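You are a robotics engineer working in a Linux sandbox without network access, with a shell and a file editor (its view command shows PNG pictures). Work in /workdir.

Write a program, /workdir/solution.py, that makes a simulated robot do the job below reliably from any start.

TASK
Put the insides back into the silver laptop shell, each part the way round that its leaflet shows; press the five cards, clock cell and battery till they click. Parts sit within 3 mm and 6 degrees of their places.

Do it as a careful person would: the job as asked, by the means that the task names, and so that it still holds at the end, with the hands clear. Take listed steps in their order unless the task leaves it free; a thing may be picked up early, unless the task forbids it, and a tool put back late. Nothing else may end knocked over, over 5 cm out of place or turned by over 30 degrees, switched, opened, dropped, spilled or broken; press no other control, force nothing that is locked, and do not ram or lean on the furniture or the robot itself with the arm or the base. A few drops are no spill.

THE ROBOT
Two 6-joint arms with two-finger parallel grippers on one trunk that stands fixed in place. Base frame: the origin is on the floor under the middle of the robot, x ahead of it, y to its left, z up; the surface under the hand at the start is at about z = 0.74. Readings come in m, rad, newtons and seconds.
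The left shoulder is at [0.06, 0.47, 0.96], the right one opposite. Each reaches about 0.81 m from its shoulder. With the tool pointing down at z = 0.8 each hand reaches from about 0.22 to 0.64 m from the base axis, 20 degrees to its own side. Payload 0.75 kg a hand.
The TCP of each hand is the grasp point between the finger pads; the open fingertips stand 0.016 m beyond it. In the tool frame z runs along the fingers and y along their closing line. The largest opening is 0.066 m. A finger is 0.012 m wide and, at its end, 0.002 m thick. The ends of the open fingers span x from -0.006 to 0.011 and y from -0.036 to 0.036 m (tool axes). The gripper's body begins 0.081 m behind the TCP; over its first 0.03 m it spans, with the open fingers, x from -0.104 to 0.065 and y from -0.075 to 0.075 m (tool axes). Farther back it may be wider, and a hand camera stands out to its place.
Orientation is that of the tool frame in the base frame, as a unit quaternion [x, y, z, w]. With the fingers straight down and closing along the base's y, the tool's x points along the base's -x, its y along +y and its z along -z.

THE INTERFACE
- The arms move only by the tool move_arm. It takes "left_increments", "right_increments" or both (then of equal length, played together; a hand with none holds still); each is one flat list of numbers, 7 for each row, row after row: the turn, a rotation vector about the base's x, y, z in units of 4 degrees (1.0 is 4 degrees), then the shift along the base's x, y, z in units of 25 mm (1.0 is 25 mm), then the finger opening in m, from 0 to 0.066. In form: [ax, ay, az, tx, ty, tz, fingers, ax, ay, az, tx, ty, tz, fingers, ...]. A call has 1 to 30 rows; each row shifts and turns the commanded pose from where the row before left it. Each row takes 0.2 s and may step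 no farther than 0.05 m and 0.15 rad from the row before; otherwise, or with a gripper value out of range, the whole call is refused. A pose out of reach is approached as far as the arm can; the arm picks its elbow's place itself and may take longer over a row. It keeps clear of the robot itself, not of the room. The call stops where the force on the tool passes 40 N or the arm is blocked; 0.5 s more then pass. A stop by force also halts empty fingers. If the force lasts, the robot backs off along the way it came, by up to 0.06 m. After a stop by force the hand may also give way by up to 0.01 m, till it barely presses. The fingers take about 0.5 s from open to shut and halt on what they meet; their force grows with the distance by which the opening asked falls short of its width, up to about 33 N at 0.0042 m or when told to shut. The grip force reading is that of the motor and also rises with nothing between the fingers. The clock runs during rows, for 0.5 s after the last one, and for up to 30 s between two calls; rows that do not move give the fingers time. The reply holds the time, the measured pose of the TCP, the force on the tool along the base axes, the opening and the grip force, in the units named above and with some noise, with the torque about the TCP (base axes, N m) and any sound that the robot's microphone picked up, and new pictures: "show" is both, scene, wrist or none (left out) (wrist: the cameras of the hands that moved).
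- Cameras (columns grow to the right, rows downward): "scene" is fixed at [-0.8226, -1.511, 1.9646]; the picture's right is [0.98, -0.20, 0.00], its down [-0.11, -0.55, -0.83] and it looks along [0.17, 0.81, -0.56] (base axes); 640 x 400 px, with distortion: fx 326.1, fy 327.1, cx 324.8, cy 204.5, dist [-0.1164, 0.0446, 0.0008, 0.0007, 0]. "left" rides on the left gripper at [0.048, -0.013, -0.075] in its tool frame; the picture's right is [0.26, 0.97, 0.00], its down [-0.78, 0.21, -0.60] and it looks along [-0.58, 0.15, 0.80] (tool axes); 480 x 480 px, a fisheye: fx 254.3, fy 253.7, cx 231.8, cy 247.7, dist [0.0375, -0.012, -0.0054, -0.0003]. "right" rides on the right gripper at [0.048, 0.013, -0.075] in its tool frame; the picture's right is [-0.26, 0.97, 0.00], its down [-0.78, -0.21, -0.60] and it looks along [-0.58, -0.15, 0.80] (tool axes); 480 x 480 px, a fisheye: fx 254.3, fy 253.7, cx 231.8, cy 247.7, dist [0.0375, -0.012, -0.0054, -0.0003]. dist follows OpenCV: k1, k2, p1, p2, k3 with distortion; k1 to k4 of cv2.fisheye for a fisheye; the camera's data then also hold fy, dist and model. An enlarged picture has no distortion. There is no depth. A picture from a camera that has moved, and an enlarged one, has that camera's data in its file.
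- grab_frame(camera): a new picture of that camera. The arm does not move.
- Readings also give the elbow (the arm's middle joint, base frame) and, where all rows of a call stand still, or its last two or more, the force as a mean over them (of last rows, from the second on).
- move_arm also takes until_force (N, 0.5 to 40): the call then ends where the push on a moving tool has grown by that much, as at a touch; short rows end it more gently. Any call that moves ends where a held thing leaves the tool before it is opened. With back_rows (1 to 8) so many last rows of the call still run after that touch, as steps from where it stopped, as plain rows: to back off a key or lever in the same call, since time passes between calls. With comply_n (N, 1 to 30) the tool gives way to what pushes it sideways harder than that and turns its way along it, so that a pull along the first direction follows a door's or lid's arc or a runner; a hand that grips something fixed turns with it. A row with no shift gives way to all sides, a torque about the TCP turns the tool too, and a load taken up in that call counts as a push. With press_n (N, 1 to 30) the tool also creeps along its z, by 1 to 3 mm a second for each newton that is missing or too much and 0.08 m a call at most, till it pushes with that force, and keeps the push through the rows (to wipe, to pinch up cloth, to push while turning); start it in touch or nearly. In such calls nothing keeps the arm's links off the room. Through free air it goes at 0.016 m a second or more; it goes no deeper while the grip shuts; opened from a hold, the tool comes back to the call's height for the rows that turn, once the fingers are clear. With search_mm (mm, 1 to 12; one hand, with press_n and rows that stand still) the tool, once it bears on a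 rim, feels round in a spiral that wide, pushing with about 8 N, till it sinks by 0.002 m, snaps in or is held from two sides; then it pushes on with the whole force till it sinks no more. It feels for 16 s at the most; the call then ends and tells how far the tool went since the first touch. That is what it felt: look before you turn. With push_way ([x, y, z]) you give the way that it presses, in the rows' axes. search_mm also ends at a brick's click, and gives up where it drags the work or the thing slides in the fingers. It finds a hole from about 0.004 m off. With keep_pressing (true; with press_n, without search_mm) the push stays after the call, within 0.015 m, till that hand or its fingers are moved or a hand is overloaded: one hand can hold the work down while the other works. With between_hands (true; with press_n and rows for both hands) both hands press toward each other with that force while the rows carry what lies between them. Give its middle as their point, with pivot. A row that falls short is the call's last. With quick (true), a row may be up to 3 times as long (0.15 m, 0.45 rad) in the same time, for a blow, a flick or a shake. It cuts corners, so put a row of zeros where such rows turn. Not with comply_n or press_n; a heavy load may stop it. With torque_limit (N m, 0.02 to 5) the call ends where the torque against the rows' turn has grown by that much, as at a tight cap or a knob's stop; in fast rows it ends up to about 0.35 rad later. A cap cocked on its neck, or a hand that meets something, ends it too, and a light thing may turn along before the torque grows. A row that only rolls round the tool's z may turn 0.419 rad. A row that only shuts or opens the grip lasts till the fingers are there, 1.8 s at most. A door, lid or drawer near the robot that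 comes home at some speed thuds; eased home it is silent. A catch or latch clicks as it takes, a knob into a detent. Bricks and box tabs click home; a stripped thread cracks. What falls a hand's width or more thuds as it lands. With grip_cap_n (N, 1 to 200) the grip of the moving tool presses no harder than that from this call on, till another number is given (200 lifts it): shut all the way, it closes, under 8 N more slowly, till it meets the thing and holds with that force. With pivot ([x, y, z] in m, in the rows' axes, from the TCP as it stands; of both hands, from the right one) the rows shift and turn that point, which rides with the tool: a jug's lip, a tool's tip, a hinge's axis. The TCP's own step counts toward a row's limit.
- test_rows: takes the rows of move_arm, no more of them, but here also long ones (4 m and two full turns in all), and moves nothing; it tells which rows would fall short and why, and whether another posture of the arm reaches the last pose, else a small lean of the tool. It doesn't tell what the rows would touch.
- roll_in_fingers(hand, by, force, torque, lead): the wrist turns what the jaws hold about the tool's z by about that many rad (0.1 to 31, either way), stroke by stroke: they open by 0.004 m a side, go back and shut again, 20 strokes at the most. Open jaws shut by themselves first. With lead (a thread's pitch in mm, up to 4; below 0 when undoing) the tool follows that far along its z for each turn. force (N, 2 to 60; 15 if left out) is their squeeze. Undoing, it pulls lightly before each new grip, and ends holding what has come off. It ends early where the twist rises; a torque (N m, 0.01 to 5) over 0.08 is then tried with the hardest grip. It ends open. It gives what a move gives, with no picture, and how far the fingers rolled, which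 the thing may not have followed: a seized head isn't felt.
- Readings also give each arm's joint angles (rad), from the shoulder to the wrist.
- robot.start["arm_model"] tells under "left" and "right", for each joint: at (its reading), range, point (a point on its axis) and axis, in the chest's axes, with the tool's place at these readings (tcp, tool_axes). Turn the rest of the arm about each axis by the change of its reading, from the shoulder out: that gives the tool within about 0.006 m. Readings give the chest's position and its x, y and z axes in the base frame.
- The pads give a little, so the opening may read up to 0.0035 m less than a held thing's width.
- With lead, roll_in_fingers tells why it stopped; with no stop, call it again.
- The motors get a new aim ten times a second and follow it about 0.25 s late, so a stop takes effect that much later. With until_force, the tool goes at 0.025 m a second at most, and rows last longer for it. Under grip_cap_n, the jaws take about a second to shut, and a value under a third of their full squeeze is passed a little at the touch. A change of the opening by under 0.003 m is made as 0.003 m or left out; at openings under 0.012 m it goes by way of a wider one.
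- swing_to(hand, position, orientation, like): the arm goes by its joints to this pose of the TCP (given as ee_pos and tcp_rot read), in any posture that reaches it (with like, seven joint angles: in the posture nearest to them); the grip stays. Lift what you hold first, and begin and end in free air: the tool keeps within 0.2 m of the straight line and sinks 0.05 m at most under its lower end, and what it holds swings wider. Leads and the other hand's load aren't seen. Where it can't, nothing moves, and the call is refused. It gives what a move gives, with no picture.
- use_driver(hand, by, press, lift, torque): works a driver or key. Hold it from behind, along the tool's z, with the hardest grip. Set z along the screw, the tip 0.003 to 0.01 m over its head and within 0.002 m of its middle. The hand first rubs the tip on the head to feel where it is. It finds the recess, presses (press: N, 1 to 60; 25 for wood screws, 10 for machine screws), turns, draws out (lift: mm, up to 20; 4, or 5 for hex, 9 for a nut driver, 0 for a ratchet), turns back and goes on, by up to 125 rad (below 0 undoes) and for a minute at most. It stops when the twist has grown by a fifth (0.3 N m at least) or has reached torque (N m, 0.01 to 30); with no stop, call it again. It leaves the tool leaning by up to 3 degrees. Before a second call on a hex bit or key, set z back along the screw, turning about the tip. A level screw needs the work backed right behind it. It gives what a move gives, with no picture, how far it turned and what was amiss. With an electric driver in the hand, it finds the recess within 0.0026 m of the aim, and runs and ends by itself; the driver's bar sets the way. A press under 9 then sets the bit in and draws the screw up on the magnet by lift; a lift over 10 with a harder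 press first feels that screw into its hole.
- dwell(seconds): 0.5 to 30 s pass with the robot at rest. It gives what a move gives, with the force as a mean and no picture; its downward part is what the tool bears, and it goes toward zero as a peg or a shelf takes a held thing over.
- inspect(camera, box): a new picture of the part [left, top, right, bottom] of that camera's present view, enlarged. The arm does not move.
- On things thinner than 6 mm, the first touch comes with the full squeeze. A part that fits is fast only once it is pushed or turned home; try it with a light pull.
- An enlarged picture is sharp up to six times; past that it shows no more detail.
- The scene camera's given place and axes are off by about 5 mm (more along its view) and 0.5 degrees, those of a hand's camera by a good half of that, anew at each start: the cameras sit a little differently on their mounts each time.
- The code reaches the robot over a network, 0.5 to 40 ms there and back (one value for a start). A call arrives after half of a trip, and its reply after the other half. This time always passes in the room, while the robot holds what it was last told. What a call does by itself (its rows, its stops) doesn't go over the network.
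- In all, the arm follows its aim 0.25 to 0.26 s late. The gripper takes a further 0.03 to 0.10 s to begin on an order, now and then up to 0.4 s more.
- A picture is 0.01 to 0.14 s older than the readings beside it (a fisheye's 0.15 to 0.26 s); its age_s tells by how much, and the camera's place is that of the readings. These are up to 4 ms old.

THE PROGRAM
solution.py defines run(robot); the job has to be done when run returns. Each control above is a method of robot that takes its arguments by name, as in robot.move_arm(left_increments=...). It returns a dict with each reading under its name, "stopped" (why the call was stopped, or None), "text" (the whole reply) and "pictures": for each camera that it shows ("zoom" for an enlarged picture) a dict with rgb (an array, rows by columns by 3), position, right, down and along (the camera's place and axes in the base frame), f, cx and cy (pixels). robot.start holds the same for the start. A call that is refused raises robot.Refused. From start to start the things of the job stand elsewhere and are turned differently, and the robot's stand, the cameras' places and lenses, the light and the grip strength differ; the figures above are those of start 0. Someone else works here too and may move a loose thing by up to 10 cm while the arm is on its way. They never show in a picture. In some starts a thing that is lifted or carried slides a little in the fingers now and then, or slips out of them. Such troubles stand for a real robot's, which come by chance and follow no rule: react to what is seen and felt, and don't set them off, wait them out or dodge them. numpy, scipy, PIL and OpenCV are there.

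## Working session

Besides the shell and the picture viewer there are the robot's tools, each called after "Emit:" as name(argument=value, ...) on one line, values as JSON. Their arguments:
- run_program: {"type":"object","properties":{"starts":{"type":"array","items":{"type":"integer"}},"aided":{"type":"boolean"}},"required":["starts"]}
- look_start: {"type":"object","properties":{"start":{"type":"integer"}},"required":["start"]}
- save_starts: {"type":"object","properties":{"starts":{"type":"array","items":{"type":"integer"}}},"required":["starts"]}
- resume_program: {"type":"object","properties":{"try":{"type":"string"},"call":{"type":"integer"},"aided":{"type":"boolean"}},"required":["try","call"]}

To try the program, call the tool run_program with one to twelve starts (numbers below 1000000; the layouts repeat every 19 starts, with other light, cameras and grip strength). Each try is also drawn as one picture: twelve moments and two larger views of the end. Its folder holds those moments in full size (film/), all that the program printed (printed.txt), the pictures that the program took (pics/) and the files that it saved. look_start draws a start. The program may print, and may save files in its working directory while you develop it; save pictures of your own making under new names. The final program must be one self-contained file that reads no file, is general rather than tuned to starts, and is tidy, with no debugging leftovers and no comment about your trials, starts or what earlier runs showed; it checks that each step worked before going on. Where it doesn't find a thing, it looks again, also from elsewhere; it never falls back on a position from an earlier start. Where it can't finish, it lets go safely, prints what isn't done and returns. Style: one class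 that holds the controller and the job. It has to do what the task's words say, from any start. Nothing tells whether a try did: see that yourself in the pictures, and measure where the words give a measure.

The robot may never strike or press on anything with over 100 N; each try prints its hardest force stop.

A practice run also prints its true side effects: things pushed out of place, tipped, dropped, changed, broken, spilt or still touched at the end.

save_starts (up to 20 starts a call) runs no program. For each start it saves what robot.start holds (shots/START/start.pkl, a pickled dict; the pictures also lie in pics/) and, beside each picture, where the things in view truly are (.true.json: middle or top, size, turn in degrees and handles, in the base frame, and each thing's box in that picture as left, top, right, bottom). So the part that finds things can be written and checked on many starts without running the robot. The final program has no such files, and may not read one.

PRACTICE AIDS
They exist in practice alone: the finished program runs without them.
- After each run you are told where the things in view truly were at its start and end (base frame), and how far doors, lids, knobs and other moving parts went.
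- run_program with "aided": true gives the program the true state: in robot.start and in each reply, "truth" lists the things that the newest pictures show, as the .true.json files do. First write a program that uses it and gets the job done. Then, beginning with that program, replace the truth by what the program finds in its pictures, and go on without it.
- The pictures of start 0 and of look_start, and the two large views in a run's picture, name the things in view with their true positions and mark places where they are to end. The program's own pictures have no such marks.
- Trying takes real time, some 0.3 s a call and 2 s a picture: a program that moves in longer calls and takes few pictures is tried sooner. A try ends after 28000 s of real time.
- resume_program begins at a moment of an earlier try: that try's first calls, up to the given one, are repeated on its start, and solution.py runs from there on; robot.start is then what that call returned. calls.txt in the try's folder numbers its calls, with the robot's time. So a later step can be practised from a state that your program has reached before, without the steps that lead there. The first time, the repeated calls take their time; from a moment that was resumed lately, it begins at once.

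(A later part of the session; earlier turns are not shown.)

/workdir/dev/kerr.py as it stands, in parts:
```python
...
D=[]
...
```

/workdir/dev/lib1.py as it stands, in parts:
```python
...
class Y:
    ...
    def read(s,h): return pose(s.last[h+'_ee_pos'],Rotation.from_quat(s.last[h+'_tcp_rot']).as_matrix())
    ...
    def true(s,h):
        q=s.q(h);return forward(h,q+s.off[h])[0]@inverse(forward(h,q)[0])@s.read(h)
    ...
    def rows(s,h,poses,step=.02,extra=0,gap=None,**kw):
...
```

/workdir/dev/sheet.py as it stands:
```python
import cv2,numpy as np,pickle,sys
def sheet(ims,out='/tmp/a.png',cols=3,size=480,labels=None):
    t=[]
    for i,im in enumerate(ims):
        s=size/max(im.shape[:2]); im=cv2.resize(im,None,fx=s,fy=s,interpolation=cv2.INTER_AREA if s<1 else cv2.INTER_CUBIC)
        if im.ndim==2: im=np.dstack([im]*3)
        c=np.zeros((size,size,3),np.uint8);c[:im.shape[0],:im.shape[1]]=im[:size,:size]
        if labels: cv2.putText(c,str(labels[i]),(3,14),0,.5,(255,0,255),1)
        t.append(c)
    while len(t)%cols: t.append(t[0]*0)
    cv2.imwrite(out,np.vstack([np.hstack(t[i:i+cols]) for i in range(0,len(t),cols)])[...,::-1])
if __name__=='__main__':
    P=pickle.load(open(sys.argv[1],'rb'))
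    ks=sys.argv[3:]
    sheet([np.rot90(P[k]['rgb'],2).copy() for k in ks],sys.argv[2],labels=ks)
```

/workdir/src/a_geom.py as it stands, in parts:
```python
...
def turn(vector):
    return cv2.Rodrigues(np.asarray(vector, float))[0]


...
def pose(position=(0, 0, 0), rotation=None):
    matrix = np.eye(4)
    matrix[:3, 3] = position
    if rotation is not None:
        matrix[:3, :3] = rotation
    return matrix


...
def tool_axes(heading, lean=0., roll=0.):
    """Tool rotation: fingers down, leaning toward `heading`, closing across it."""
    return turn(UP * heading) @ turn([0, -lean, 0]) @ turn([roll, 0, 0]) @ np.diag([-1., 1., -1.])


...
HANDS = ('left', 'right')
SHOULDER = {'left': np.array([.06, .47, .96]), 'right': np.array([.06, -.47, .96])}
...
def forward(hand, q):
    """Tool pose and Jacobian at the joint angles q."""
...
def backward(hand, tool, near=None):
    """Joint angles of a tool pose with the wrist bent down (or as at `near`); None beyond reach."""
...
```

View /workdir/start0/pics/000_scene.png

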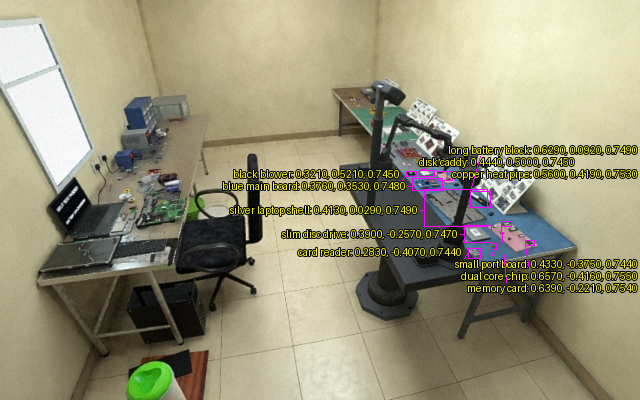

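View /workdir/dev/leaf.png

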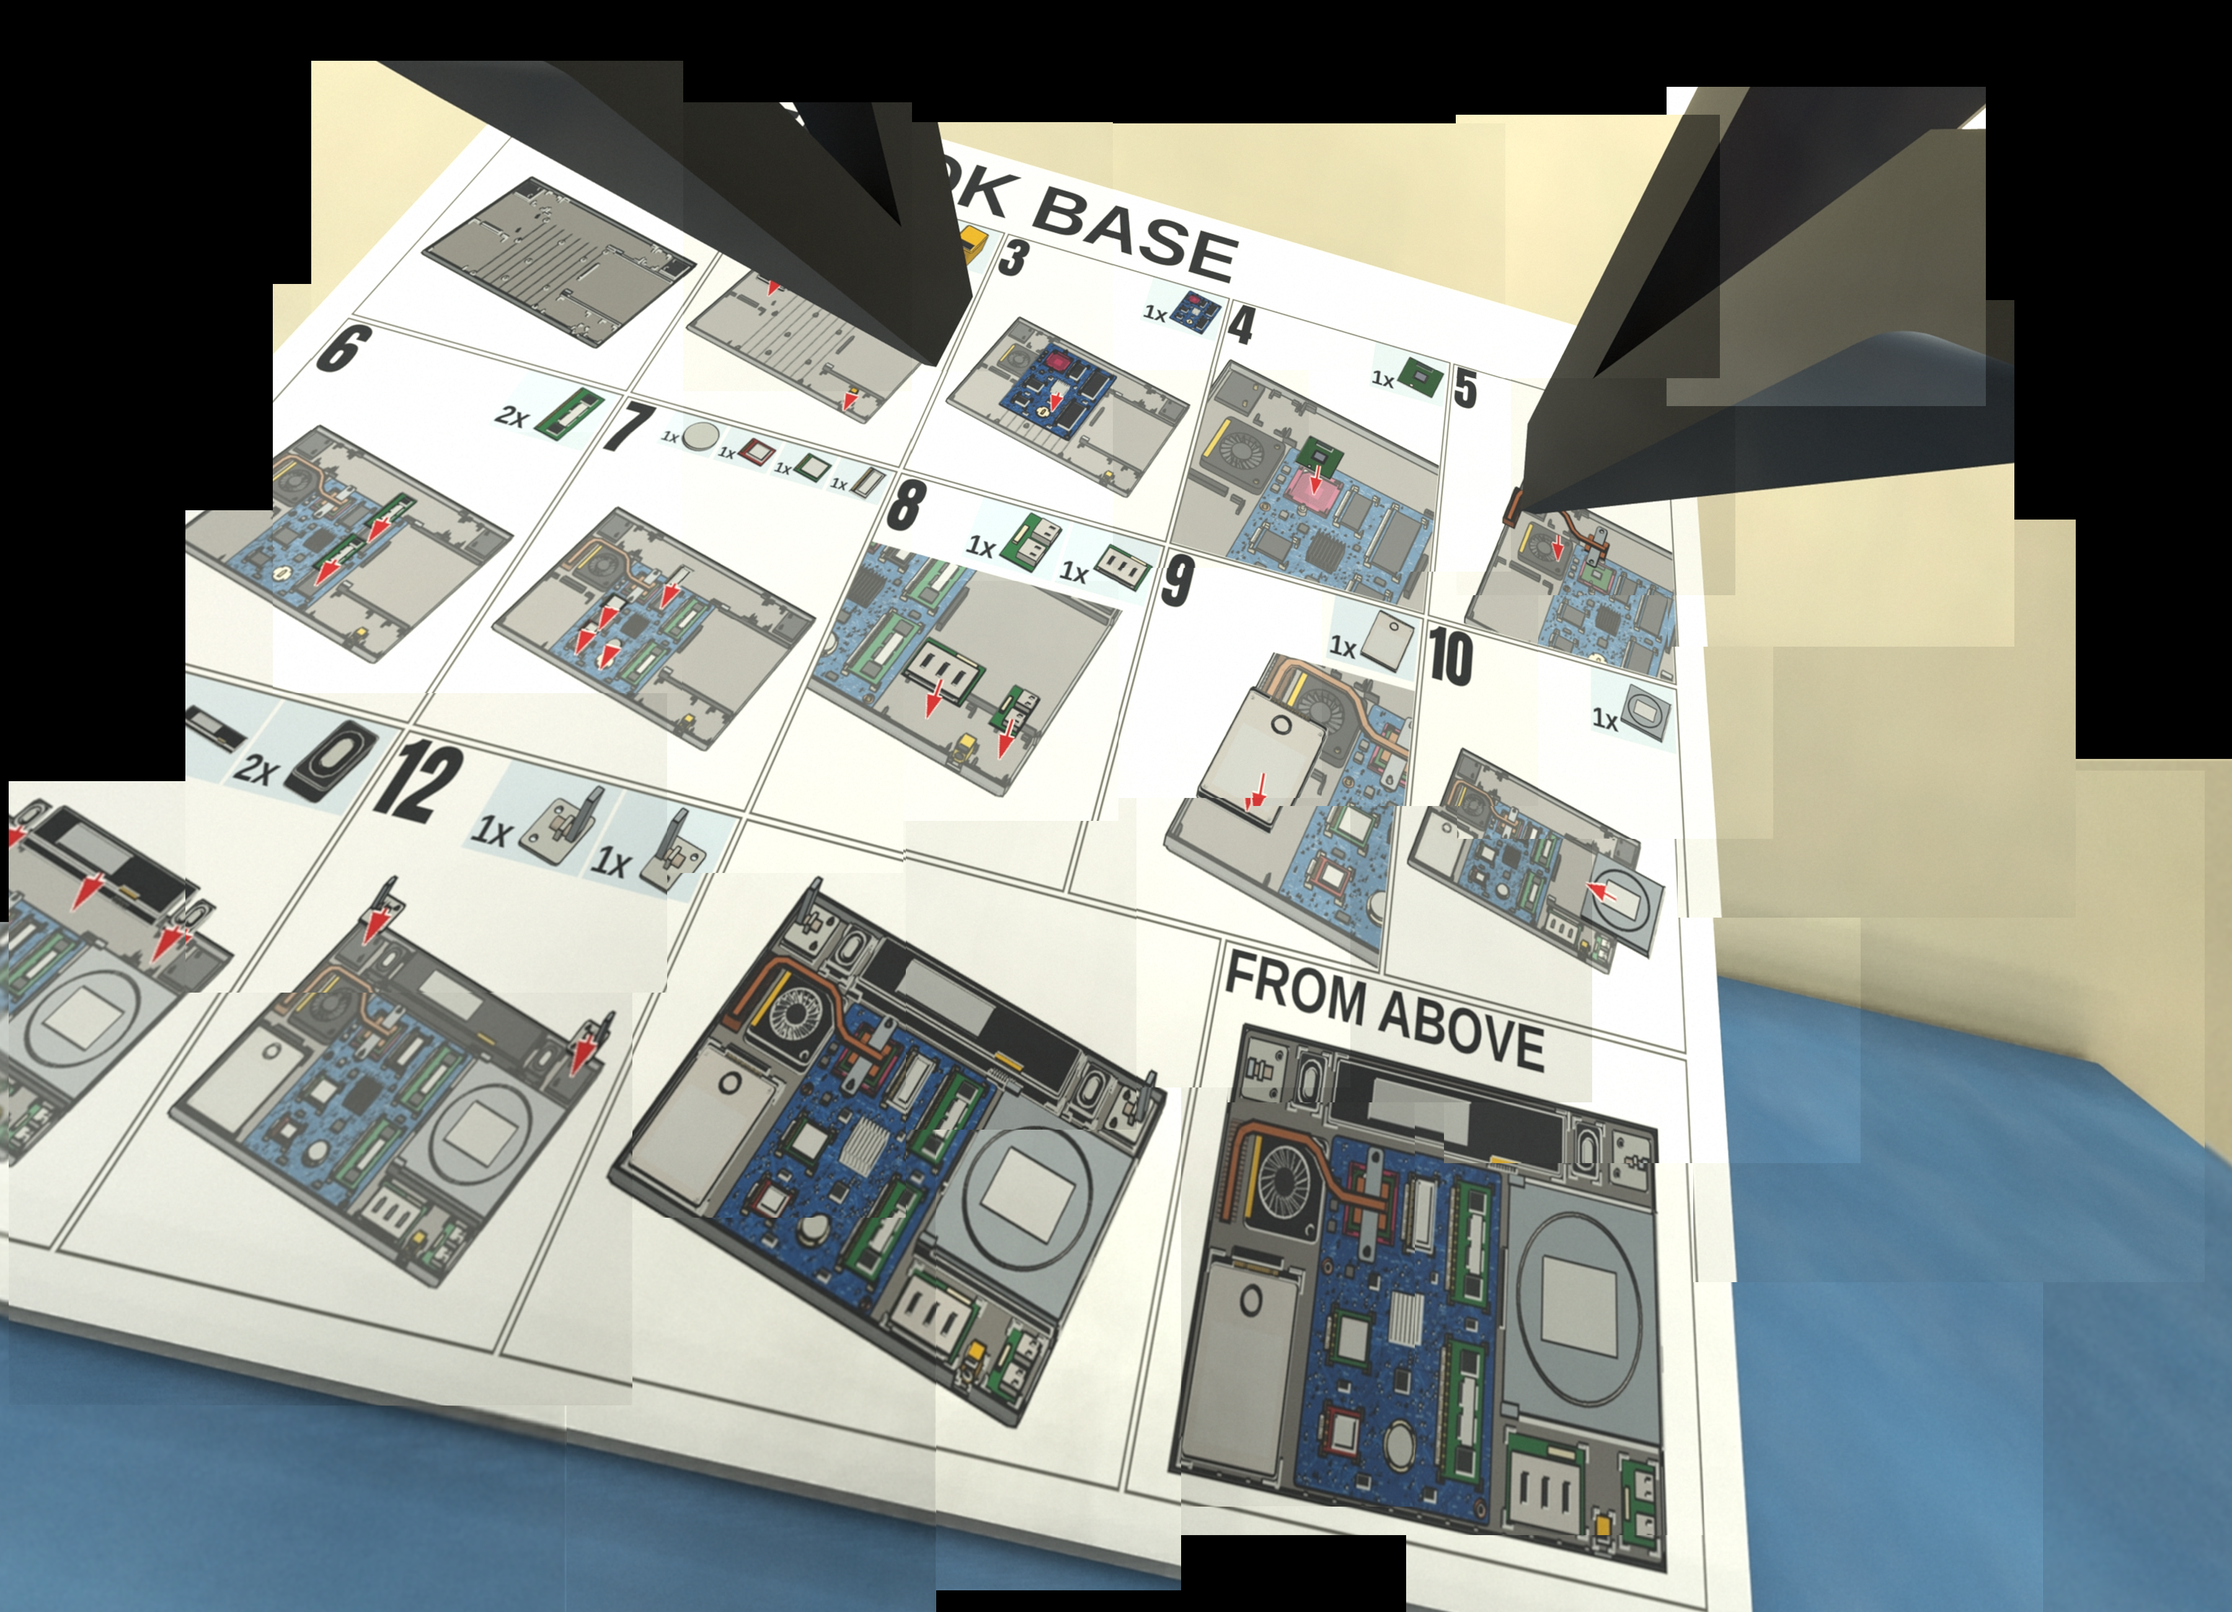

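```bash
cd /workdir; cat dev/lib0.py dev/ba.py dev/sweep.py dev/show.py; python3 -c "
import json,glob
for f in glob.glob('shots/0/pics/*true.json'):
    d=json.load(open(f));print(f,d.keys())
    for t in d['things']: print({k:v for k,v in t.items() if k!='box'})
" | head -70
```

```text
import numpy as np, cv2, time, pickle, os
from scipy.spatial.transform import Rotation as Rot
DOWN = np.diag([-1.,1.,-1.])
def Rz(a): return Rot.from_euler('z',a,degrees=True).as_matrix()
def Ry(a): return Rot.from_euler('y',a,degrees=True).as_matrix()
def Rx(a): return Rot.from_euler('x',a,degrees=True).as_matrix()
class X:
    def __init__(s, robot):
        s.r=robot; s.last=robot.start; s.gap={'left':0.066,'right':0.066}; s.n=0
    def pose(s,h): return np.array(s.last[h+'_ee_pos']), Rot.from_quat(s.last[h+'_tcp_rot']).as_matrix()
    def rel(s,h,dp,dr=np.zeros(3),gap=None,step=0.03,extra=0,**kw):
        if gap is not None: s.gap[h]=gap
        n=max(1,int(np.ceil(max(np.linalg.norm(dp)/step,np.linalg.norm(dr)/0.12))))
        rows=[list(np.degrees(dr)/n/4)+list(np.array(dp)/n/0.025)+[s.gap[h]]]*n+[[0]*6+[s.gap[h]]]*extra
        for i in range(0,len(rows),30):
            s.last=s.r.move_arm(**{h+'_increments':[float(v) for r in rows[i:i+30] for v in r]},**kw)
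        return s.last
    def go(s,h,p,R,it=1,**kw):
        for i in range(it):
            p0,R0=s.pose(h)
            s.rel(h,np.array(p)-p0,Rot.from_matrix(R@R0.T).as_rotvec(),**kw)
            p1,R1=s.pose(h)
            print('go',h,np.round(p,3),'err',np.round((p1-p)*1e3,1),np.round(np.degrees(Rot.from_matrix(R1@R.T).as_rotvec()),2),s.last['stopped'],s.last[h+'_ft_force'])
    def snap(s,h):
        return s.r.grab_frame(camera=h)['pictures'][h]
    def zoom(s,h,cx,cy,w):
        return s.r.inspect(camera=h,box=[int(cx-w/2),int(cy-w/2),int(cx+w/2),int(cy+w/2)])['pictures']['zoom']
def proj(p,X3):
    d=np.atleast_2d(X3)-p['position']
    c=np.stack([d@p['right'],d@p['down'],d@p['along']],-1)
    if p.get('model')=='fisheye':
        r=np.hypot(c[:,0],c[:,1]);th=np.arctan2(r,c[:,2]);k=p['dist']
        td=th*(1+k[0]*th**2+k[1]*th**4+k[2]*th**6+k[3]*th**8)
        return np.stack([p['cx']+p['f']*td*c[:,0]/r,p['cy']+p['fy']*td*c[:,1]/r],-1)
    return np.stack([p['cx']+p['f']*c[:,0]/c[:,2],p['cy']+p['f']*c[:,1]/c[:,2]],-1)
def campose(x,h):
    p,R=x.pose(h); c=dict(x.r.start['pictures'][h])
    s=x.r.start; p0=np.array(s[h+'_ee_pos']);R0=Rot.from_quat(s[h+'_tcp_rot']).as_matrix()
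    D=R@R0.T
    c['position']=p+D@(c['position']-p0)
    for k in('right','down','along'): c[k]=D@c[k]
    return c
def zoomat(x,h,P,size):
    c=campose(x,h); uv=proj(c,P)[0]; w=max(40,size/np.linalg.norm(np.array(P)-c['position'])*254)
    uv=np.clip(uv,w/2,480-w/2)
    return x.zoom(h,uv[0],uv[1],w)
import sys;sys.path.insert(0,'dev')
from kin import *
import cv2, scipy.sparse as sp, scipy.sparse.linalg as spl
def pj(p,c):
    if p.get('model')=='fisheye':
        r=np.hypot(c[...,0],c[...,1])+1e-12;th=np.arctan2(r,c[...,2]);k=p['dist']
        td=th*(1+k[0]*th**2+k[1]*th**4+k[2]*th**6+k[3]*th**8)
        return np.stack([p['cx']+p['f']*td*c[...,0]/r,p['cy']+p['fy']*td*c[...,1]/r],-1)
    z=np.maximum(c[...,2],1e-4)
    return np.stack([p['cx']+p['f']*c[...,0]/z,p['cy']+p['f']*c[...,1]/z],-1)
def w2c(C,X): return (X-C[:3,3])@C[:3,:3]
def ortho(p,C,xs,ys,z,F=np.eye(4),interp=cv2.INTER_CUBIC):
    X=np.stack(np.broadcast_arrays(xs[None,:],ys[:,None],z),-1)@F[:3,:3].T+F[:3,3]
    c=w2c(C,X);uv=pj(p,c).astype(np.float32)
    h,w=p['rgb'].shape[:2]
    ok=(uv[...,0]>1)&(uv[...,0]<w-2)&(uv[...,1]>1)&(uv[...,1]<h-2)&(c[...,2]>0.01)
    return cv2.remap(p['rgb'],uv[...,0],uv[...,1],interp),ok,X,c
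def tracks(views,z=0.744,res=.0003,rad=.03):
    sift=cv2.SIFT_create(contrastThreshold=0.008,edgeThreshold=6,nfeatures=2500);Fs=[]
    for p in views:
        C=camT(p);fe=p.get('model')=='fisheye'
        if fe: d=np.array([0,-.45,1.])
        else: d=np.array([(240-p['cx'])/p['f'],(240-p['cy'])/p['f'],1])
        d=C[:3,:3]@d;c=C[:3,3]+d*(z-C[2,3])/d[2];n=400
        xs=c[0]+np.arange(-n,n)*res;ys=c[1]-np.arange(-n,n)*res
        im,ok,X,cc=ortho(p,C,xs,ys,z)
        g=cv2.cvtColor(im,cv2.COLOR_RGB2GRAY);g=np.clip(g*(110/np.median(g[ok])),0,255).astype(np.uint8)
        if fe: ok&=cc[...,1]<-0.08*cc[...,2]
        ok=cv2.erode(ok.astype(np.uint8),np.ones((9,9)))
        kp=sift.detect(g,ok);kp=list({(round(k.pt[0],1),round(k.pt[1],1)):k for k in kp if k.size<14}.values())
        for k in kp:k.angle=0
        kp,de=sift.compute(g,kp)
        xy=np.array([k.pt for k in kp])-0.25;W=np.c_[xs[0]+xy[:,0]*res,ys[0]-xy[:,1]*res,np.full(len(xy),z)]
        Fs.append((W,pj(p,w2c(C,W)),de))
    par={}
    def find(a):
        while par.setdefault(a,a)!=a: a=par[a]
        return a
    for i in range(len(views)):
        for j in range(i):
            Wi,_,di=Fs[i];Wj,_,dj=Fs[j]
            if np.linalg.norm(Wi.mean(0)-Wj.mean(0))>.16: continue
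            D=(di**2).sum(1)[:,None]+(dj**2).sum(1)-2*di@dj.T
            D[((Wi[:,None,0]-Wj[:,0])**2+(Wi[:,None,1]-Wj[:,1])**2)>rad**2]=1e9
            o=np.argpartition(D,1,axis=1)[:,:2];a=np.arange(len(D));g=(D[a,o[:,0]]<.6*D[a,o[:,1]])&(D.argmin(0)[o[:,0]]==a)&(D[a,o[:,0]]<9e4)
            if g.sum()<12: continue
            a=a[g];b=o[g,0]
            _,m=cv2.findHomography(Wi[a,:2]*1e3,Wj[b,:2]*1e3,cv2.RANSAC,1.0)
            if m is None or m.sum()<12: continue
            for u,v in zip(a[m[:,0]>0],b[m[:,0]>0]): par[find((i,u))]=find((j,v))
    T={}
    for k in list(par): T.setdefault(find(k),[]).append(k)
    T=[t for t in T.values() if len({a for a,b in t})==len(t)]
    obs=np.array([(a,n,*Fs[a][1][b]) for n,t in enumerate(T) for a,b in t])
    X=np.array([np.mean([Fs[a][0][b] for a,b in t],0) for t in T])
    return obs,X
def bundle(views,obs,X,iters=25):
    C0=[camT(p) for p in views];Cs=[c.copy() for c in C0];n=len(views);X=X.copy();vi=obs[:,0].astype(int);pi=obs[:,1].astype(int)
    for it in range(iters):
        r=np.zeros((len(obs),2));Jp=np.zeros((len(obs),2,3));Jc=np.zeros((len(obs),2,6))
        for i,p in enumerate(views):
            m=vi==i;P=X[pi[m]];u=pj(p,w2c(Cs[i],P));r[m]=obs[m,2:]-u
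            D=np.stack([(pj(p,w2c(Cs[i],P+e*1e-6))-u)*1e6 for e in np.eye(3)],-1);Jp[m]=D
            Jc[m]=np.concatenate([-D,-np.cross((P-Cs[i][:3,3])[:,None],D)],-1)
        s=max(.6,20*.6**it);e=np.linalg.norm(r,axis=1);w=1/np.sqrt(1+(e/s)**2)/.4
        N=len(obs);rows=np.arange(2*N).reshape(N,2,1)
        A=sp.coo_matrix(((np.concatenate([Jc,Jp],-1)*w[:,None,None]).ravel(),(np.broadcast_to(rows,(N,2,9)).ravel(),np.broadcast_to(np.c_[vi[:,None]*6+np.arange(6),n*6+pi[:,None]*3+np.arange(3)][:,None],(N,2,9)).ravel()))).tocsr()
        pw=np.r_[np.tile([1/.008]*3+[1/.06]*3,n),np.tile([1e-3,1e-3,1/.02],len(X))]**2
        pr=np.r_[np.concatenate([np.r_[a[:3,3]-b[:3,3],Rot.from_matrix(a[:3,:3]@b[:3,:3].T).as_rotvec()] for a,b in zip(C0,Cs)]),(np.c_[X[:,:2]*0,np.median(X[:,2])-X[:,2]]).ravel()]
        H=(A.T@A+sp.diags(pw+1e-3)).tocsc();g=A.T@(r*w[:,None]).ravel()+pw*pr
        k=n*6;V=H[k:,k:].tobsr((3,3));Vi=sp.bsr_matrix((np.linalg.inv(V.data),V.indices,V.indptr),shape=V.shape).tocsr();Wm=H[:k,k:].tocsr()
        dc=np.linalg.solve((H[:k,:k]-Wm@Vi@Wm.T).toarray(),g[:k]-Wm@(Vi@g[k:]));dx=Vi@(g[k:]-Wm.T@dc)
        X+=dx.reshape(-1,3)
        for i in range(n): Cs[i][:3,3]+=dc[6*i:6*i+3];Cs[i][:3,:3]=Rot.from_rotvec(dc[6*i+3:6*i+6]).as_matrix()@Cs[i][:3,:3]
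    print('median err',np.median(e),'obs',np.bincount(vi[e<1],minlength=n))
    return Cs,X,e
if __name__=='__main__':
    am,tr,out=pickle.load(open(sys.argv[1],'rb'))
    views=[o[2] for o in out]
    obs,X=tracks(views);print(len(X),len(obs))
    Cs,X,e=bundle(views,obs,X)
    pickle.dump((Cs,X,obs,e),open(sys.argv[1].replace('P.pkl','BA.pkl'),'wb'))
import sys;sys.path.insert(0,'dev')
from ba import *
def sweep(views,Cs,F,xs,ys,zs,win=5,use=None):
    keep=[]
    for p,C in zip(views,Cs):
        im,ok,_,c=ortho(p,C,xs[::8],ys[::8],0.,F)
        if ok.mean()>.02: keep.append((p,C))
    best=np.full((len(ys),len(xs)),1e9,np.float32);H=np.zeros_like(best);I=np.zeros(best.shape+(3,),np.float32)
    gains=[1]*len(keep)
    def stack(z):
        S=[]
        for (p,C),g in zip(keep,gains):
            im,ok,_,c=ortho(p,C,xs,ys,z,F,cv2.INTER_LINEAR);ok&=c[...,1]<-0.14*c[...,2]
            S.append(np.where(ok[...,None],im.astype(np.float32)*g,np.nan))
        return np.array(S,np.float32)
    import warnings;warnings.simplefilter('ignore')
    for k in range(2):
        S=stack(0.);M=np.nanmedian(S[:,::3,::3],0);gains=[g*np.nan_to_num(np.nanmedian(M/(s[::3,::3]+.5),(0,1)),nan=1) for g,s in zip(gains,S)]
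    for z in zs:
        S=stack(z);M=np.nanmean(S,0);D=np.minimum(np.abs(S-M).mean(-1),35);n=np.isfinite(D).sum(0)
        cost=cv2.blur(np.nan_to_num(np.nansum(D,0)/np.maximum(n-1,.01)+(n<2)*99,nan=99).astype(np.float32),(win,win))+(z!=0)*.7
        m=cost<best;best[m]=cost[m];H[m]=z;I[m]=np.nan_to_num(M[m])
    return np.clip(I,0,255).astype(np.uint8),H
def grid(im,xs,ys,step=10):
    im=np.ascontiguousarray(im);o=im.copy()
    for v in range(int(np.ceil(xs[0]*1e3/step))*step,int(xs[-1]*1e3)+1,step):
        u=int(round((v*1e-3-xs[0])/(xs[1]-xs[0])));cv2.line(o,(u,0),(u,len(ys)),(255,255,0));cv2.putText(im,str(v),(u-10,10),0,.35,(255,0,255));cv2.putText(o,str(v),(u-10,10),0,.35,(255,0,255))
    for v in range(int(np.ceil(ys[-1]*1e3/step))*step,int(ys[0]*1e3)+1,step):
        u=int(round((v*1e-3-ys[0])/(ys[1]-ys[0])));cv2.line(o,(0,u),(len(xs),u),(255,255,0));cv2.putText(im,str(v),(0,u+4),0,.35,(255,0,255));cv2.putText(o,str(v),(0,u+4),0,.35,(255,0,255))
    return cv2.addWeighted(im,.8,o,.2,0)
def mosaic(views,Cs,F,xs,ys,z,fish=False):
    S=np.zeros((len(ys),len(xs),3));Wt=np.zeros((len(ys),len(xs)))+1e-30
    for p,C in zip(views,Cs):
        if (p.get('model')=='fisheye')!=fish: continue
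        if not ortho(p,C,xs[::8],ys[::8],z,F)[1].any(): continue
        im,ok,X,c=ortho(p,C,xs,ys,z,F);ok&=c[...,1]<-0.14*c[...,2]
        d=C[:3,3]-X;w=ok*(d@F[:3,2]/np.linalg.norm(d,axis=-1))**60
        S+=im*w[...,None];Wt+=w
    return np.clip(S/Wt[...,None],0,255).astype(np.uint8)
import sys;sys.path.insert(0,'dev')
from sheet import *
P=pickle.load(open('runs/%s/P.pkl'%sys.argv[1],'rb'))
idx=[int(a) for a in sys.argv[4:]] or range(len(P))
sheet([np.rot90(P[i][1]['rgb'],2).copy() for i in idx],cols=int(sys.argv[2]),size=int(sys.argv[3]),labels=['%d %s'%(i,P[i][0]) for i in idx])
shots/0/pics/000_scene.true.json dict_keys(['time_s', 'things'])
{'name': 'silver laptop shell', 'centre': [0.413, 0.029, 0.749], 'size': [0.37, 0.245, 0.019], 'yaw': 96.0, 'tilt': 0, 'foot_top_z': [0.74, 0.759]}
{'name': 'blue main board', 'centre': [0.376, 0.353, 0.748], 'size': [0.145, 0.183, 0.016], 'yaw': -89.0, 'tilt': 0, 'foot_top_z': [0.74, 0.756]}
{'name': 'black blower', 'centre': [0.321, 0.521, 0.745], 'size': [0.06, 0.06, 0.01], 'yaw': -95.0, 'tilt': 0, 'foot_top_z': [0.74, 0.75]}
{'name': 'disk caddy', 'centre': [0.444, 0.5, 0.745], 'size': [0.07, 0.1, 0.01], 'yaw': -87.0, 'tilt': 0, 'foot_top_z': [0.74, 0.749]}
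{'name': 'slim disc drive', 'centre': [0.39, -0.257, 0.747], 'size': [0.129, 0.128, 0.014], 'yaw': -90.0, 'tilt': 0, 'foot_top_z': [0.74, 0.753]}
{'name': 'card reader', 'centre': [0.283, -0.407, 0.744], 'size': [0.06, 0.042, 0.008], 'yaw': 92.0, 'tilt': 0, 'foot_top_z': [0.74, 0.748]}
{'name': 'small port board', 'centre': [0.433, -0.375, 0.744], 'size': [0.026, 0.042, 0.008], 'yaw': -38.0, 'tilt': 0, 'foot_top_z': [0.74, 0.748]}
{'name': 'yellow charging jack', 'centre': [0.287, -0.315, 0.747], 'size': [0.012, 0.016, 0.015], 'yaw': -154.0, 'tilt': 0, 'foot_top_z': [0.74, 0.755]}
{'name': 'small speaker', 'centre': [0.588, 0.287, 0.746], 'size': [0.024, 0.038, 0.012], 'yaw': -88.0, 'tilt': 0, 'foot_top_z': [0.74, 0.752]}
{'name': 'left lid hinge', 'centre': [0.673, 0.413, 0.766], 'size': [0.034, 0.038, 0.052], 'yaw': -49.0, 'tilt': 0, 'foot_top_z': [0.74, 0.792]}
{'name': 'small speaker', 'centre': [0.616, -0.101, 0.746], 'size': [0.024, 0.038, 0.012], 'yaw': -66.0, 'tilt': 0, 'foot_top_z': [0.74, 0.752]}
{'name': 'right lid hinge', 'centre': [0.666, 0.35, 0.766], 'size': [0.034, 0.038, 0.052], 'yaw': 83.0, 'tilt': 0, 'foot_top_z': [0.74, 0.792]}
{'name': 'copper heat pipe', 'centre': [0.56, 0.419, 0.753], 'size': [0.136, 0.066, 0.016], 'yaw': -86.0, 'tilt': 0, 'foot_top_z': [0.745, 0.761]}
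{'name': 'dual core chip', 'centre': [0.657, -0.416, 0.755], 'size': [0.035, 0.035, 0.004], 'yaw': 5.0, 'tilt': 0, 'foot_top_z': [0.753, 0.757]}
{'name': 'long battery block', 'centre': [0.629, 0.092, 0.749], 'size': [0.204, 0.044, 0.018], 'yaw': -76.0, 'tilt': 0, 'foot_top_z': [0.74, 0.758]}
{'name': 'memory card', 'centre': [0.639, -0.221, 0.754], 'size': [0.03, 0.068, 0.003], 'yaw': -85.0, 'tilt': 0, 'foot_top_z': [0.753, 0.756]}
shots/0/pics/000_right.true.json dict_keys(['time_s', 'things'])
{'name': 'silver laptop shell', 'centre': [0.413, 0.029, 0.749], 'size': [0.37, 0.245, 0.019], 'yaw': 96.0, 'tilt': 0, 'foot_top_z': [0.74, 0.759]}
{'name': 'blue main board', 'centre': [0.376, 0.353, 0.748], 'size': [0.145, 0.183, 0.016], 'yaw': -89.0, 'tilt': 0, 'foot_top_z': [0.74, 0.756]}
{'name': 'black blower', 'centre': [0.321, 0.521, 0.745], 'size': [0.06, 0.06, 0.01], 'yaw': -95.0, 'tilt': 0, 'foot_top_z': [0.74, 0.75]}
{'name': 'disk caddy', 'centre': [0.444, 0.5, 0.745], 'size': [0.07, 0.1, 0.01], 'yaw': -87.0, 'tilt': 0, 'foot_top_z': [0.74, 0.749]}
{'name': 'slim disc drive', 'centre': [0.39, -0.257, 0.747], 'size': [0.129, 0.128, 0.014], 'yaw': -90.0, 'tilt': 0, 'foot_top_z': [0.74, 0.753]}
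{'name': 'card reader', 'centre': [0.283, -0.407, 0.744], 'size': [0.06, 0.042, 0.008], 'yaw': 92.0, 'tilt': 0, 'foot_top_z': [0.74, 0.748]}
{'name': 'small port board', 'centre': [0.433, -0.375, 0.744], 'size': [0.026, 0.042, 0.008], 'yaw': -38.0, 'tilt': 0, 'foot_top_z': [0.74, 0.748]}
{'name': 'yellow charging jack', 'centre': [0.287, -0.315, 0.747], 'size': [0.012, 0.016, 0.015], 'yaw': -154.0, 'tilt': 0, 'foot_top_z': [0.74, 0.755]}
{'name': 'small speaker', 'centre': [0.588, 0.287, 0.746], 'size': [0.024, 0.038, 0.012], 'yaw': -88.0, 'tilt': 0, 'foot_top_z': [0.74, 0.752]}
{'name': 'left lid hinge', 'centre': [0.673, 0.413, 0.766], 'size': [0.034, 0.038, 0.052], 'yaw': -49.0, 'tilt': 0, 'foot_top_z': [0.74, 0.792]}
{'name': 'small speaker', 'centre': [0.616, -0.101, 0.746], 'size': [0.024, 0.038, 0.012], 'yaw': -66.0, 'tilt': 0, 'foot_top_z': [0.74, 0.752]}
{'name': 'right lid hinge', 'centre': [0.666, 0.35, 0.766], 'size': [0.034, 0.038, 0.052], 'yaw': 83.0, 'tilt': 0, 'foot_top_z': [0.74, 0.792]}
{'name': 'copper heat pipe', 'centre': [0.56, 0.419, 0.753], 'size': [0.136, 0.066, 0.016], 'yaw': -86.0, 'tilt': 0, 'foot_top_z': [0.745, 0.761]}
{'name': 'dual core chip', 'centre': [0.657, -0.416, 0.755], 'size': [0.035, 0.035, 0.004], 'yaw': 5.0, 'tilt': 0, 'foot_top_z': [0.753, 0.757]}
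{'name': 'long battery block', 'centre': [0.629, 0.092, 0.749], 'size': [0.204, 0.044, 0.018], 'yaw': -76.0, 'tilt': 0, 'foot_top_z': [0.74, 0.758]}
{'name': 'memory card', 'centre': [0.639, -0.221, 0.754], 'size': [0.03, 0.068, 0.003], 'yaw': -85.0, 'tilt': 0, 'foot_top_z': [0.753, 0.756]}
shots/0/pics/000_left.true.json dict_keys(['time_s', 'things'])
{'name': 'silver laptop shell', 'centre': [0.413, 0.029, 0.749], 'size': [0.37, 0.245, 0.019], 'yaw': 96.0, 'tilt': 0, 'foot_top_z': [0.74, 0.759]}
{'name': 'blue main board', 'centre': [0.376, 0.353, 0.748], 'size': [0.145, 0.183, 0.016], 'yaw': -89.0, 'tilt': 0, 'foot_top_z': [0.74, 0.756]}
{'name': 'black blower', 'centre': [0.321, 0.521, 0.745], 'size': [0.06, 0.06, 0.01], 'yaw': -95.0, 'tilt': 0, 'foot_top_z': [0.74, 0.75]}
{'name': 'disk caddy', 'centre': [0.444, 0.5, 0.745], 'size': [0.07, 0.1, 0.01], 'yaw': -87.0, 'tilt': 0, 'foot_top_z': [0.74, 0.749]}
{'name': 'slim disc drive', 'centre': [0.39, -0.257, 0.747], 'size': [0.129, 0.128, 0.014], 'yaw': -90.0, 'tilt': 0, 'foot_top_z': [0.74, 0.753]}
{'name': 'card reader', 'centre': [0.283, -0.407, 0.744], 'size': [0.06, 0.042, 0.008], 'yaw': 92.0, 'tilt': 0, 'foot_top_z': [0.74, 0.748]}
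{'name': 'small port board', 'centre': [0.433, -0.375, 0.744], 'size': [0.026, 0.042, 0.008], 'yaw': -38.0, 'tilt': 0, 'foot_top_z': [0.74, 0.748]}
{'name': 'yellow charging jack', 'centre': [0.287, -0.315, 0.747], 'size': [0.012, 0.016, 0.015], 'yaw': -154.0, 'tilt': 0, 'foot_top_z': [0.74, 0.755]}
{'name': 'small speaker', 'centre': [0.588, 0.287, 0.746], 'size': [0.024, 0.038, 0.012], 'yaw': -88.0, 'tilt': 0, 'foot_top_z': [0.74, 0.752]}
{'name': 'left lid hinge', 'centre': [0.673, 0.413, 0.766], 'size': [0.034, 0.038, 0.052], 'yaw': -49.0, 'tilt': 0, 'foot_top_z': [0.74, 0.792]}
{'name': 'small speaker', 'centre': [0.616, -0.101, 0.746], 'size': [0.024, 0.038, 0.012], 'yaw': -66.0, 'tilt': 0, 'foot_top_z': [0.74, 0.752]}
{'name': 'right lid hinge', 'centre': [0.666, 0.35, 0.766], 'size': [0.034, 0.038, 0.052], 'yaw': 83.0, 'tilt': 0, 'foot_top_z': [0.74, 0.792]}
{'name': 'copper heat pipe', 'centre': [0.56, 0.419, 0.753], 'size': [0.136, 0.066, 0.016], 'yaw': -86.0, 'tilt': 0, 'foot_top_z': [0.745, 0.761]}
{'name': 'dual core chip', 'centre': [0.657, -0.416, 0.755], 'size': [0.035, 0.035, 0.004], 'yaw': 5.0, 'tilt': 0, 'foot_top_z': [0.753, 0.757]}
{'name': 'long battery block', 'centre': [0.629, 0.092, 0.749], 'size': [0.204, 0.044, 0.018], 'yaw': -76.0, 'tilt': 0, 'foot_top_z': [0.74, 0.758]}
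{'name': 'memory card', 'centre': [0.639, -0.221, 0.754], 'size': [0.03, 0.068, 0.003], 'yaw': -85.0, 'tilt': 0, 'foot_top_z': [0.753, 0.756]}
```

```bash
cd /workdir; cat dev/sheet.py; python3 -c "
import sys;sys.path.insert(0,'dev')
from sheet import *
P=pickle.load(open('runs/007_start0/P.pkl','rb'));print(list(P))
k=[n for n in P if 'caddy' in n or 'drive' in n]
sheet([np.rot90(P[n]['rgb'],2).copy() for n in k],cols=2,size=600,labels=k)
"; python3 -c "
import json
for s in range(19):
    d=json.load(open('/workdir/shots/%d/pics/000_scene.true.json'%s))['things']
    g=lambda n:[(int(t['centre'][0]*1e3),int(t['centre'][1]*1e3),int(t['yaw'])) for t in d if n in t['name']]
    print(s,*[n[:4]+str(g(n))[1:-1].replace(' ','') for n in('shell','caddy','drive','main','blower','battery','jack','reader','port')])
"
```

```text
import cv2,numpy as np,pickle,sys
def sheet(ims,out='/tmp/a.png',cols=3,size=480,labels=None):
    t=[]
    for i,im in enumerate(ims):
        s=size/max(im.shape[:2]); im=cv2.resize(im,None,fx=s,fy=s,interpolation=cv2.INTER_AREA if s<1 else cv2.INTER_CUBIC)
        if im.ndim==2: im=np.dstack([im]*3)
        c=np.zeros((size,size,3),np.uint8);c[:im.shape[0],:im.shape[1]]=im[:size,:size]
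        if labels: cv2.putText(c,str(labels[i]),(3,14),0,.5,(255,0,255),1)
        t.append(c)
    while len(t)%cols: t.append(t[0]*0)
    cv2.imwrite(out,np.vstack([np.hstack(t[i:i+cols]) for i in range(0,len(t),cols)])[...,::-1])
if __name__=='__main__':
    P=pickle.load(open(sys.argv[1],'rb'))
    ks=sys.argv[3:]
    sheet([np.rot90(P[k]['rgb'],2).copy() for k in ks],sys.argv[2],labels=ks)
['board_a', 'board_b', 'blower_a', 'blower_b', 'caddy_a', 'caddy_b', 'pipe_a', 'pipe_b', 'hl_a', 'hl_b', 'hr_a', 'hr_b', 'spk_a', 'spk_b', 'bat_a', 'bat_b', 's1_a', 's2_a', 's3_a', 's4_a', 's5_a', 's6_a', 'drive_a', 'drive_b', 'reader_a', 'reader_b', 'port_a', 'port_b', 'jack_a', 'jack_b', 'chip_a', 'chip_b', 'mem1_a', 'mem1_b', 'mem2_a', 'mem2_b', 'sto_a', 'sto_b', 'radio_a', 'radio_b', 'modem_a', 'modem_b', 'cell_a', 'cell_b']
0 shel(413,29,96) cadd(444,500,-87) driv(390,-257,-90) main(376,353,-89) blow(321,521,-95) batt(629,92,-76) jack(287,-315,-154) read(283,-407,92) port(433,-375,-38)
1 shel(458,88,-91) cadd(399,586,-6) driv(333,-215,-113) main(364,393,-89) blow(284,584,-66) batt(650,70,-93) jack(483,-424,19) read(367,-371,65) port(279,43,-32)
2 shel(376,-15,88) cadd(378,445,168) driv(312,-323,19) main(374,280,-85) blow(281,459,2) batt(613,-73,119) jack(421,-291,164) read(355,-457,45) port(713,-355,32)
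3 shel(363,1,-93) cadd(384,432,-99) driv(294,-334,-104) main(299,289,-90) blow(259,488,-36) batt(558,25,-79) jack(307,-228,-102) read(273,-478,129) port(638,-456,59)
4 shel(372,53,-86) cadd(333,489,-39) driv(292,-242,158) main(327,340,-88) blow(228,514,88) batt(579,21,104) jack read(296,-390,-55) port(214,-365,109)
5 shel(421,-1,-92) cadd(425,437,-86) driv(322,-332,70) main(390,292,-84) blow(300,489,-53) batt(597,-20,-86) jack(542,-523,69) read(339,-490,92) port(251,-189,-172)
6 shel(435,-55,-88) cadd(417,420,-55) driv(352,-334,-97) main(378,244,-84) blow(295,384,-96) batt(635,-44,-94) jack(332,-455,85) read(399,-530,95) port(267,-96,33)
7 shel(392,40,-90) cadd(383,509,6) driv(275,-223,1) main(297,330,-96) blow(275,501,60) batt(592,-43,109) jack(268,-429,93) read(348,-382,-30) port(332,-456,-95)
8 shel(347,-16,-88) cadd driv(289,-315,-93) main(325,313,-114) blow(259,497,-73) batt(585,25,-75) jack(311,-412,51) read(221,-480,-26) port(297,-494,-173)
9 shel(421,40,-89) cadd(444,527,101) driv(316,-251,165) main(354,369,-95) blow(329,545,-86) batt(628,73,-88) jack(268,-84,-32) read(396,-404,-58) port(292,-381,-64)
10 shel(323,46,-95) cadd(327,493,-87) driv(248,-274,-86) main(254,346,-86) blow(209,503,177) batt(548,79,-79) jack(206,-433,-80) read(274,-461,43) port(255,-379,66)
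11 shel(391,138,-87) cadd(400,599,-116) driv(295,-172,-94) main(328,422,-89) blow(241,663,-10) batt(572,129,-91) jack(313,-294,-86) read(238,-305,-136) port(718,-253,114)
12 shel(365,135,-92) cadd(387,587,-87) driv(308,-149,-88) main(318,458,-88) blow(260,629,154) batt(603,161,-96) jack(287,-258,-112) read(279,-319,-26) port(355,-264,-4)
13 shel(365,94,-93) cadd(368,551,-86) driv(289,-220,-109) main(365,399,-88) blow(230,606,-101) batt(614,81,-95) jack(622,-403,106) read(255,-388,-39) port(342,-373,-101)
14 shel(432,-32,-90) cadd(351,476,139) driv(321,-359,-88) main(322,279,-89) blow(233,424,159) batt(609,-12,81) jack(446,-522,15) read(288,-474,-90) port(220,-419,177)
15 shel(379,88,-93) cadd(376,555,-30) driv(301,-201,-91) main(298,380,-86) blow(266,545,82) batt(574,159,-104) jack(220,-425,-14) read(273,-359,26) port(204,1,75)
16 shel(384,104,-94) cadd(331,585,79) driv(298,-196,-100) main(295,390,-89) blow(225,514,-4) batt(605,42,-84) jack(196,-214,-75) read(275,-397,46) port(277,-312,122)
17 shel(347,46,-94) cadd(378,511,72) driv(275,-262,-155) main(305,342,-94) blow(256,556,-148) batt(550,49,-106) jack(601,-236,-93) read(357,-460,11) port(365,-391,-2)
18 shel(437,-8,-89) cadd(439,417,-80) driv(342,-308,-80) main(410,281,-86) blow(341,518,134) batt(639,-86,-71) jack(362,-505,8) read(307,-440,-84) port(411,-436,-38)
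```

View /tmp/a.png

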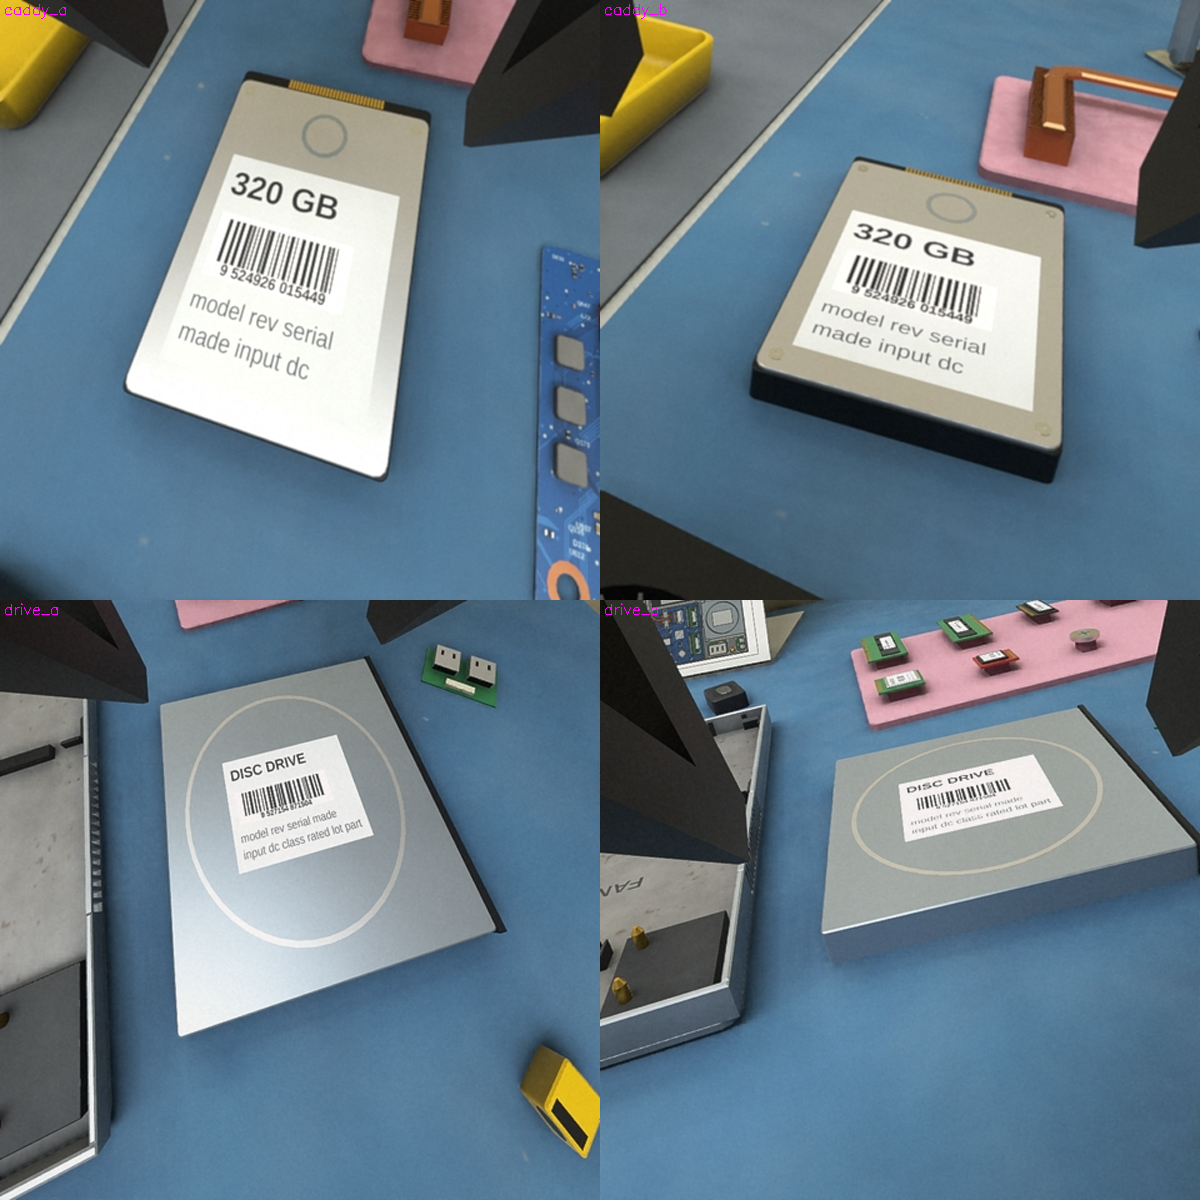

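```bash
cd /workdir; cat > dev/t7.py <<'E'
def run(robot):
    y=Y(robot);rng=np.random.default_rng(1);D=[]
    for h in HANDS:
        sg=1 if h=='left' else -1
        for i in range(16):
            while 1:
                az=rng.uniform(-.95,.2)*sg;r=rng.uniform(.25,.66);lean=max(0,(r-.55)*4.5)+rng.uniform(0,.15)
                T=pose(SHOULDER[h]*[1,1,0]+[r*np.cos(az),r*np.sin(az),rng.uniform(.83,.87)],tool_axes(az,lean)@turn([0,0,rng.uniform(-1,1)*(lean<.2)]))
                q=backward(h,T)
                if q is not None and q[1]<1.1 and q[4]>.3 and T[0,3]>.28 and T[1,3]*sg>-.02: break
            y.rows(h,[T],step=.04)
            for k in range(4):
                s=rng.choice([-1,1],6) if k%2==0 else -s
                y.rows(h,[forward(h,q+s*np.array([.012,.028,.02,.012,.012,.02]))[0]],step=.006,extra=0)
                D.append((h,y.cmd[h].copy(),y.read(h),y.q(h),s,np.r_[y.last[h+'_ft_force'],y.last[h+'_wrist_torque']]))
                if k==3:
                    y.last=robot.dwell(seconds=1.5);D.append((h,y.cmd[h].copy(),y.read(h),y.q(h),s*2,np.r_[y.last[h+'_ft_force'],y.last[h+'_wrist_torque']]))
        y.rows(h,[pose([.3,.3*sg,.95],tool_axes(0))],step=.04)
    pickle.dump(D,open('D.pkl','wb'))
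E
cat src/a_geom.py dev/lib1.py dev/t7.py > solution.py; cat dev/kerr.py | head -40
```

```text
import sys;sys.path.insert(0,'dev')
from ba import *
from scipy.optimize import least_squares
np.set_printoptions(precision=2,suppress=True,linewidth=170)
am,tr,out=pickle.load(open('runs/013_start3/P.pkl','rb'));Cs,X,obs,e=pickle.load(open('runs/013_start3/BA.pkl','rb'))
def X6(v): return mk(v[:3],Rot.from_rotvec(v[3:]).as_matrix())
def L6(T): return np.r_[T[:3,3],Rot.from_matrix(T[:3,:3]).as_rotvec()]
print({k:(v if k!='point' else np.round(v,3).tolist()) for k,v in am['left'].items()})
K={h:Kin(am[h]) for h in am}
D=[]
for (tag,h,p,r),C in zip(out,Cs):
    T=rd(r,h);q=K[h].ik(T,np.array(r[h+'_joint angles'])[J]);E=np.linalg.inv(T)@camT(p)
    F,Jc,A,P=K[h].fk(q,True)
    g=np.array([np.cross(T[:3,3]-.1*T[:3,2]-P[i],[0,0,-1])@A[i] for i in range(6)])
    D.append((tag,h,q,E,C,T,g))
for h in('left','right'):
  d=[x for x in D if x[1]==h and x[0].startswith('shell')]
  for use in (0,1):
    def res(v,show=False):
        o=[]
        for tag,_,q,E,C,T,g in d:
            M=X6(v[6:12])@K[h].fk(q+v[:6]+use*v[19:25]*g)@E@X6(v[12:18]);Cc=C.copy();Cc[:3,3]=(C[:3,3]-[.36,0,.744])*(1+v[18])+[.36,0,.744]
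            r=np.r_[(Cc[:3,3]-M[:3,3])*1e3,np.degrees(Rot.from_matrix(Cc[:3,:3]@M[:3,:3].T).as_rotvec())*3]
            o.append(r)
        if show: return np.array(o)/[1,1,1,3,3,3]
        return np.r_[np.ravel(o),v[:6]/.05,v[6:12]/.02,v[12:15]/.003,v[15:18]/.006,v[19:25]/.1]
    s=least_squares(res,np.zeros(25),loss='soft_l1');v=s.x
    print(h,'off deg',np.degrees(v[:6]),'base',v[6:9]*1e3,np.degrees(v[9:12]),'cam',v[12:15]*1e3,np.degrees(v[15:18]),'sc',v[18],'sag',v[19:])
    print(' rms',res(v,True).std(0),' raw',res(v*0,True).std(0),res(v*0,True).mean(0))
  print(np.c_[np.array([x[2] for x in d]),res(v,True)][::2])
```

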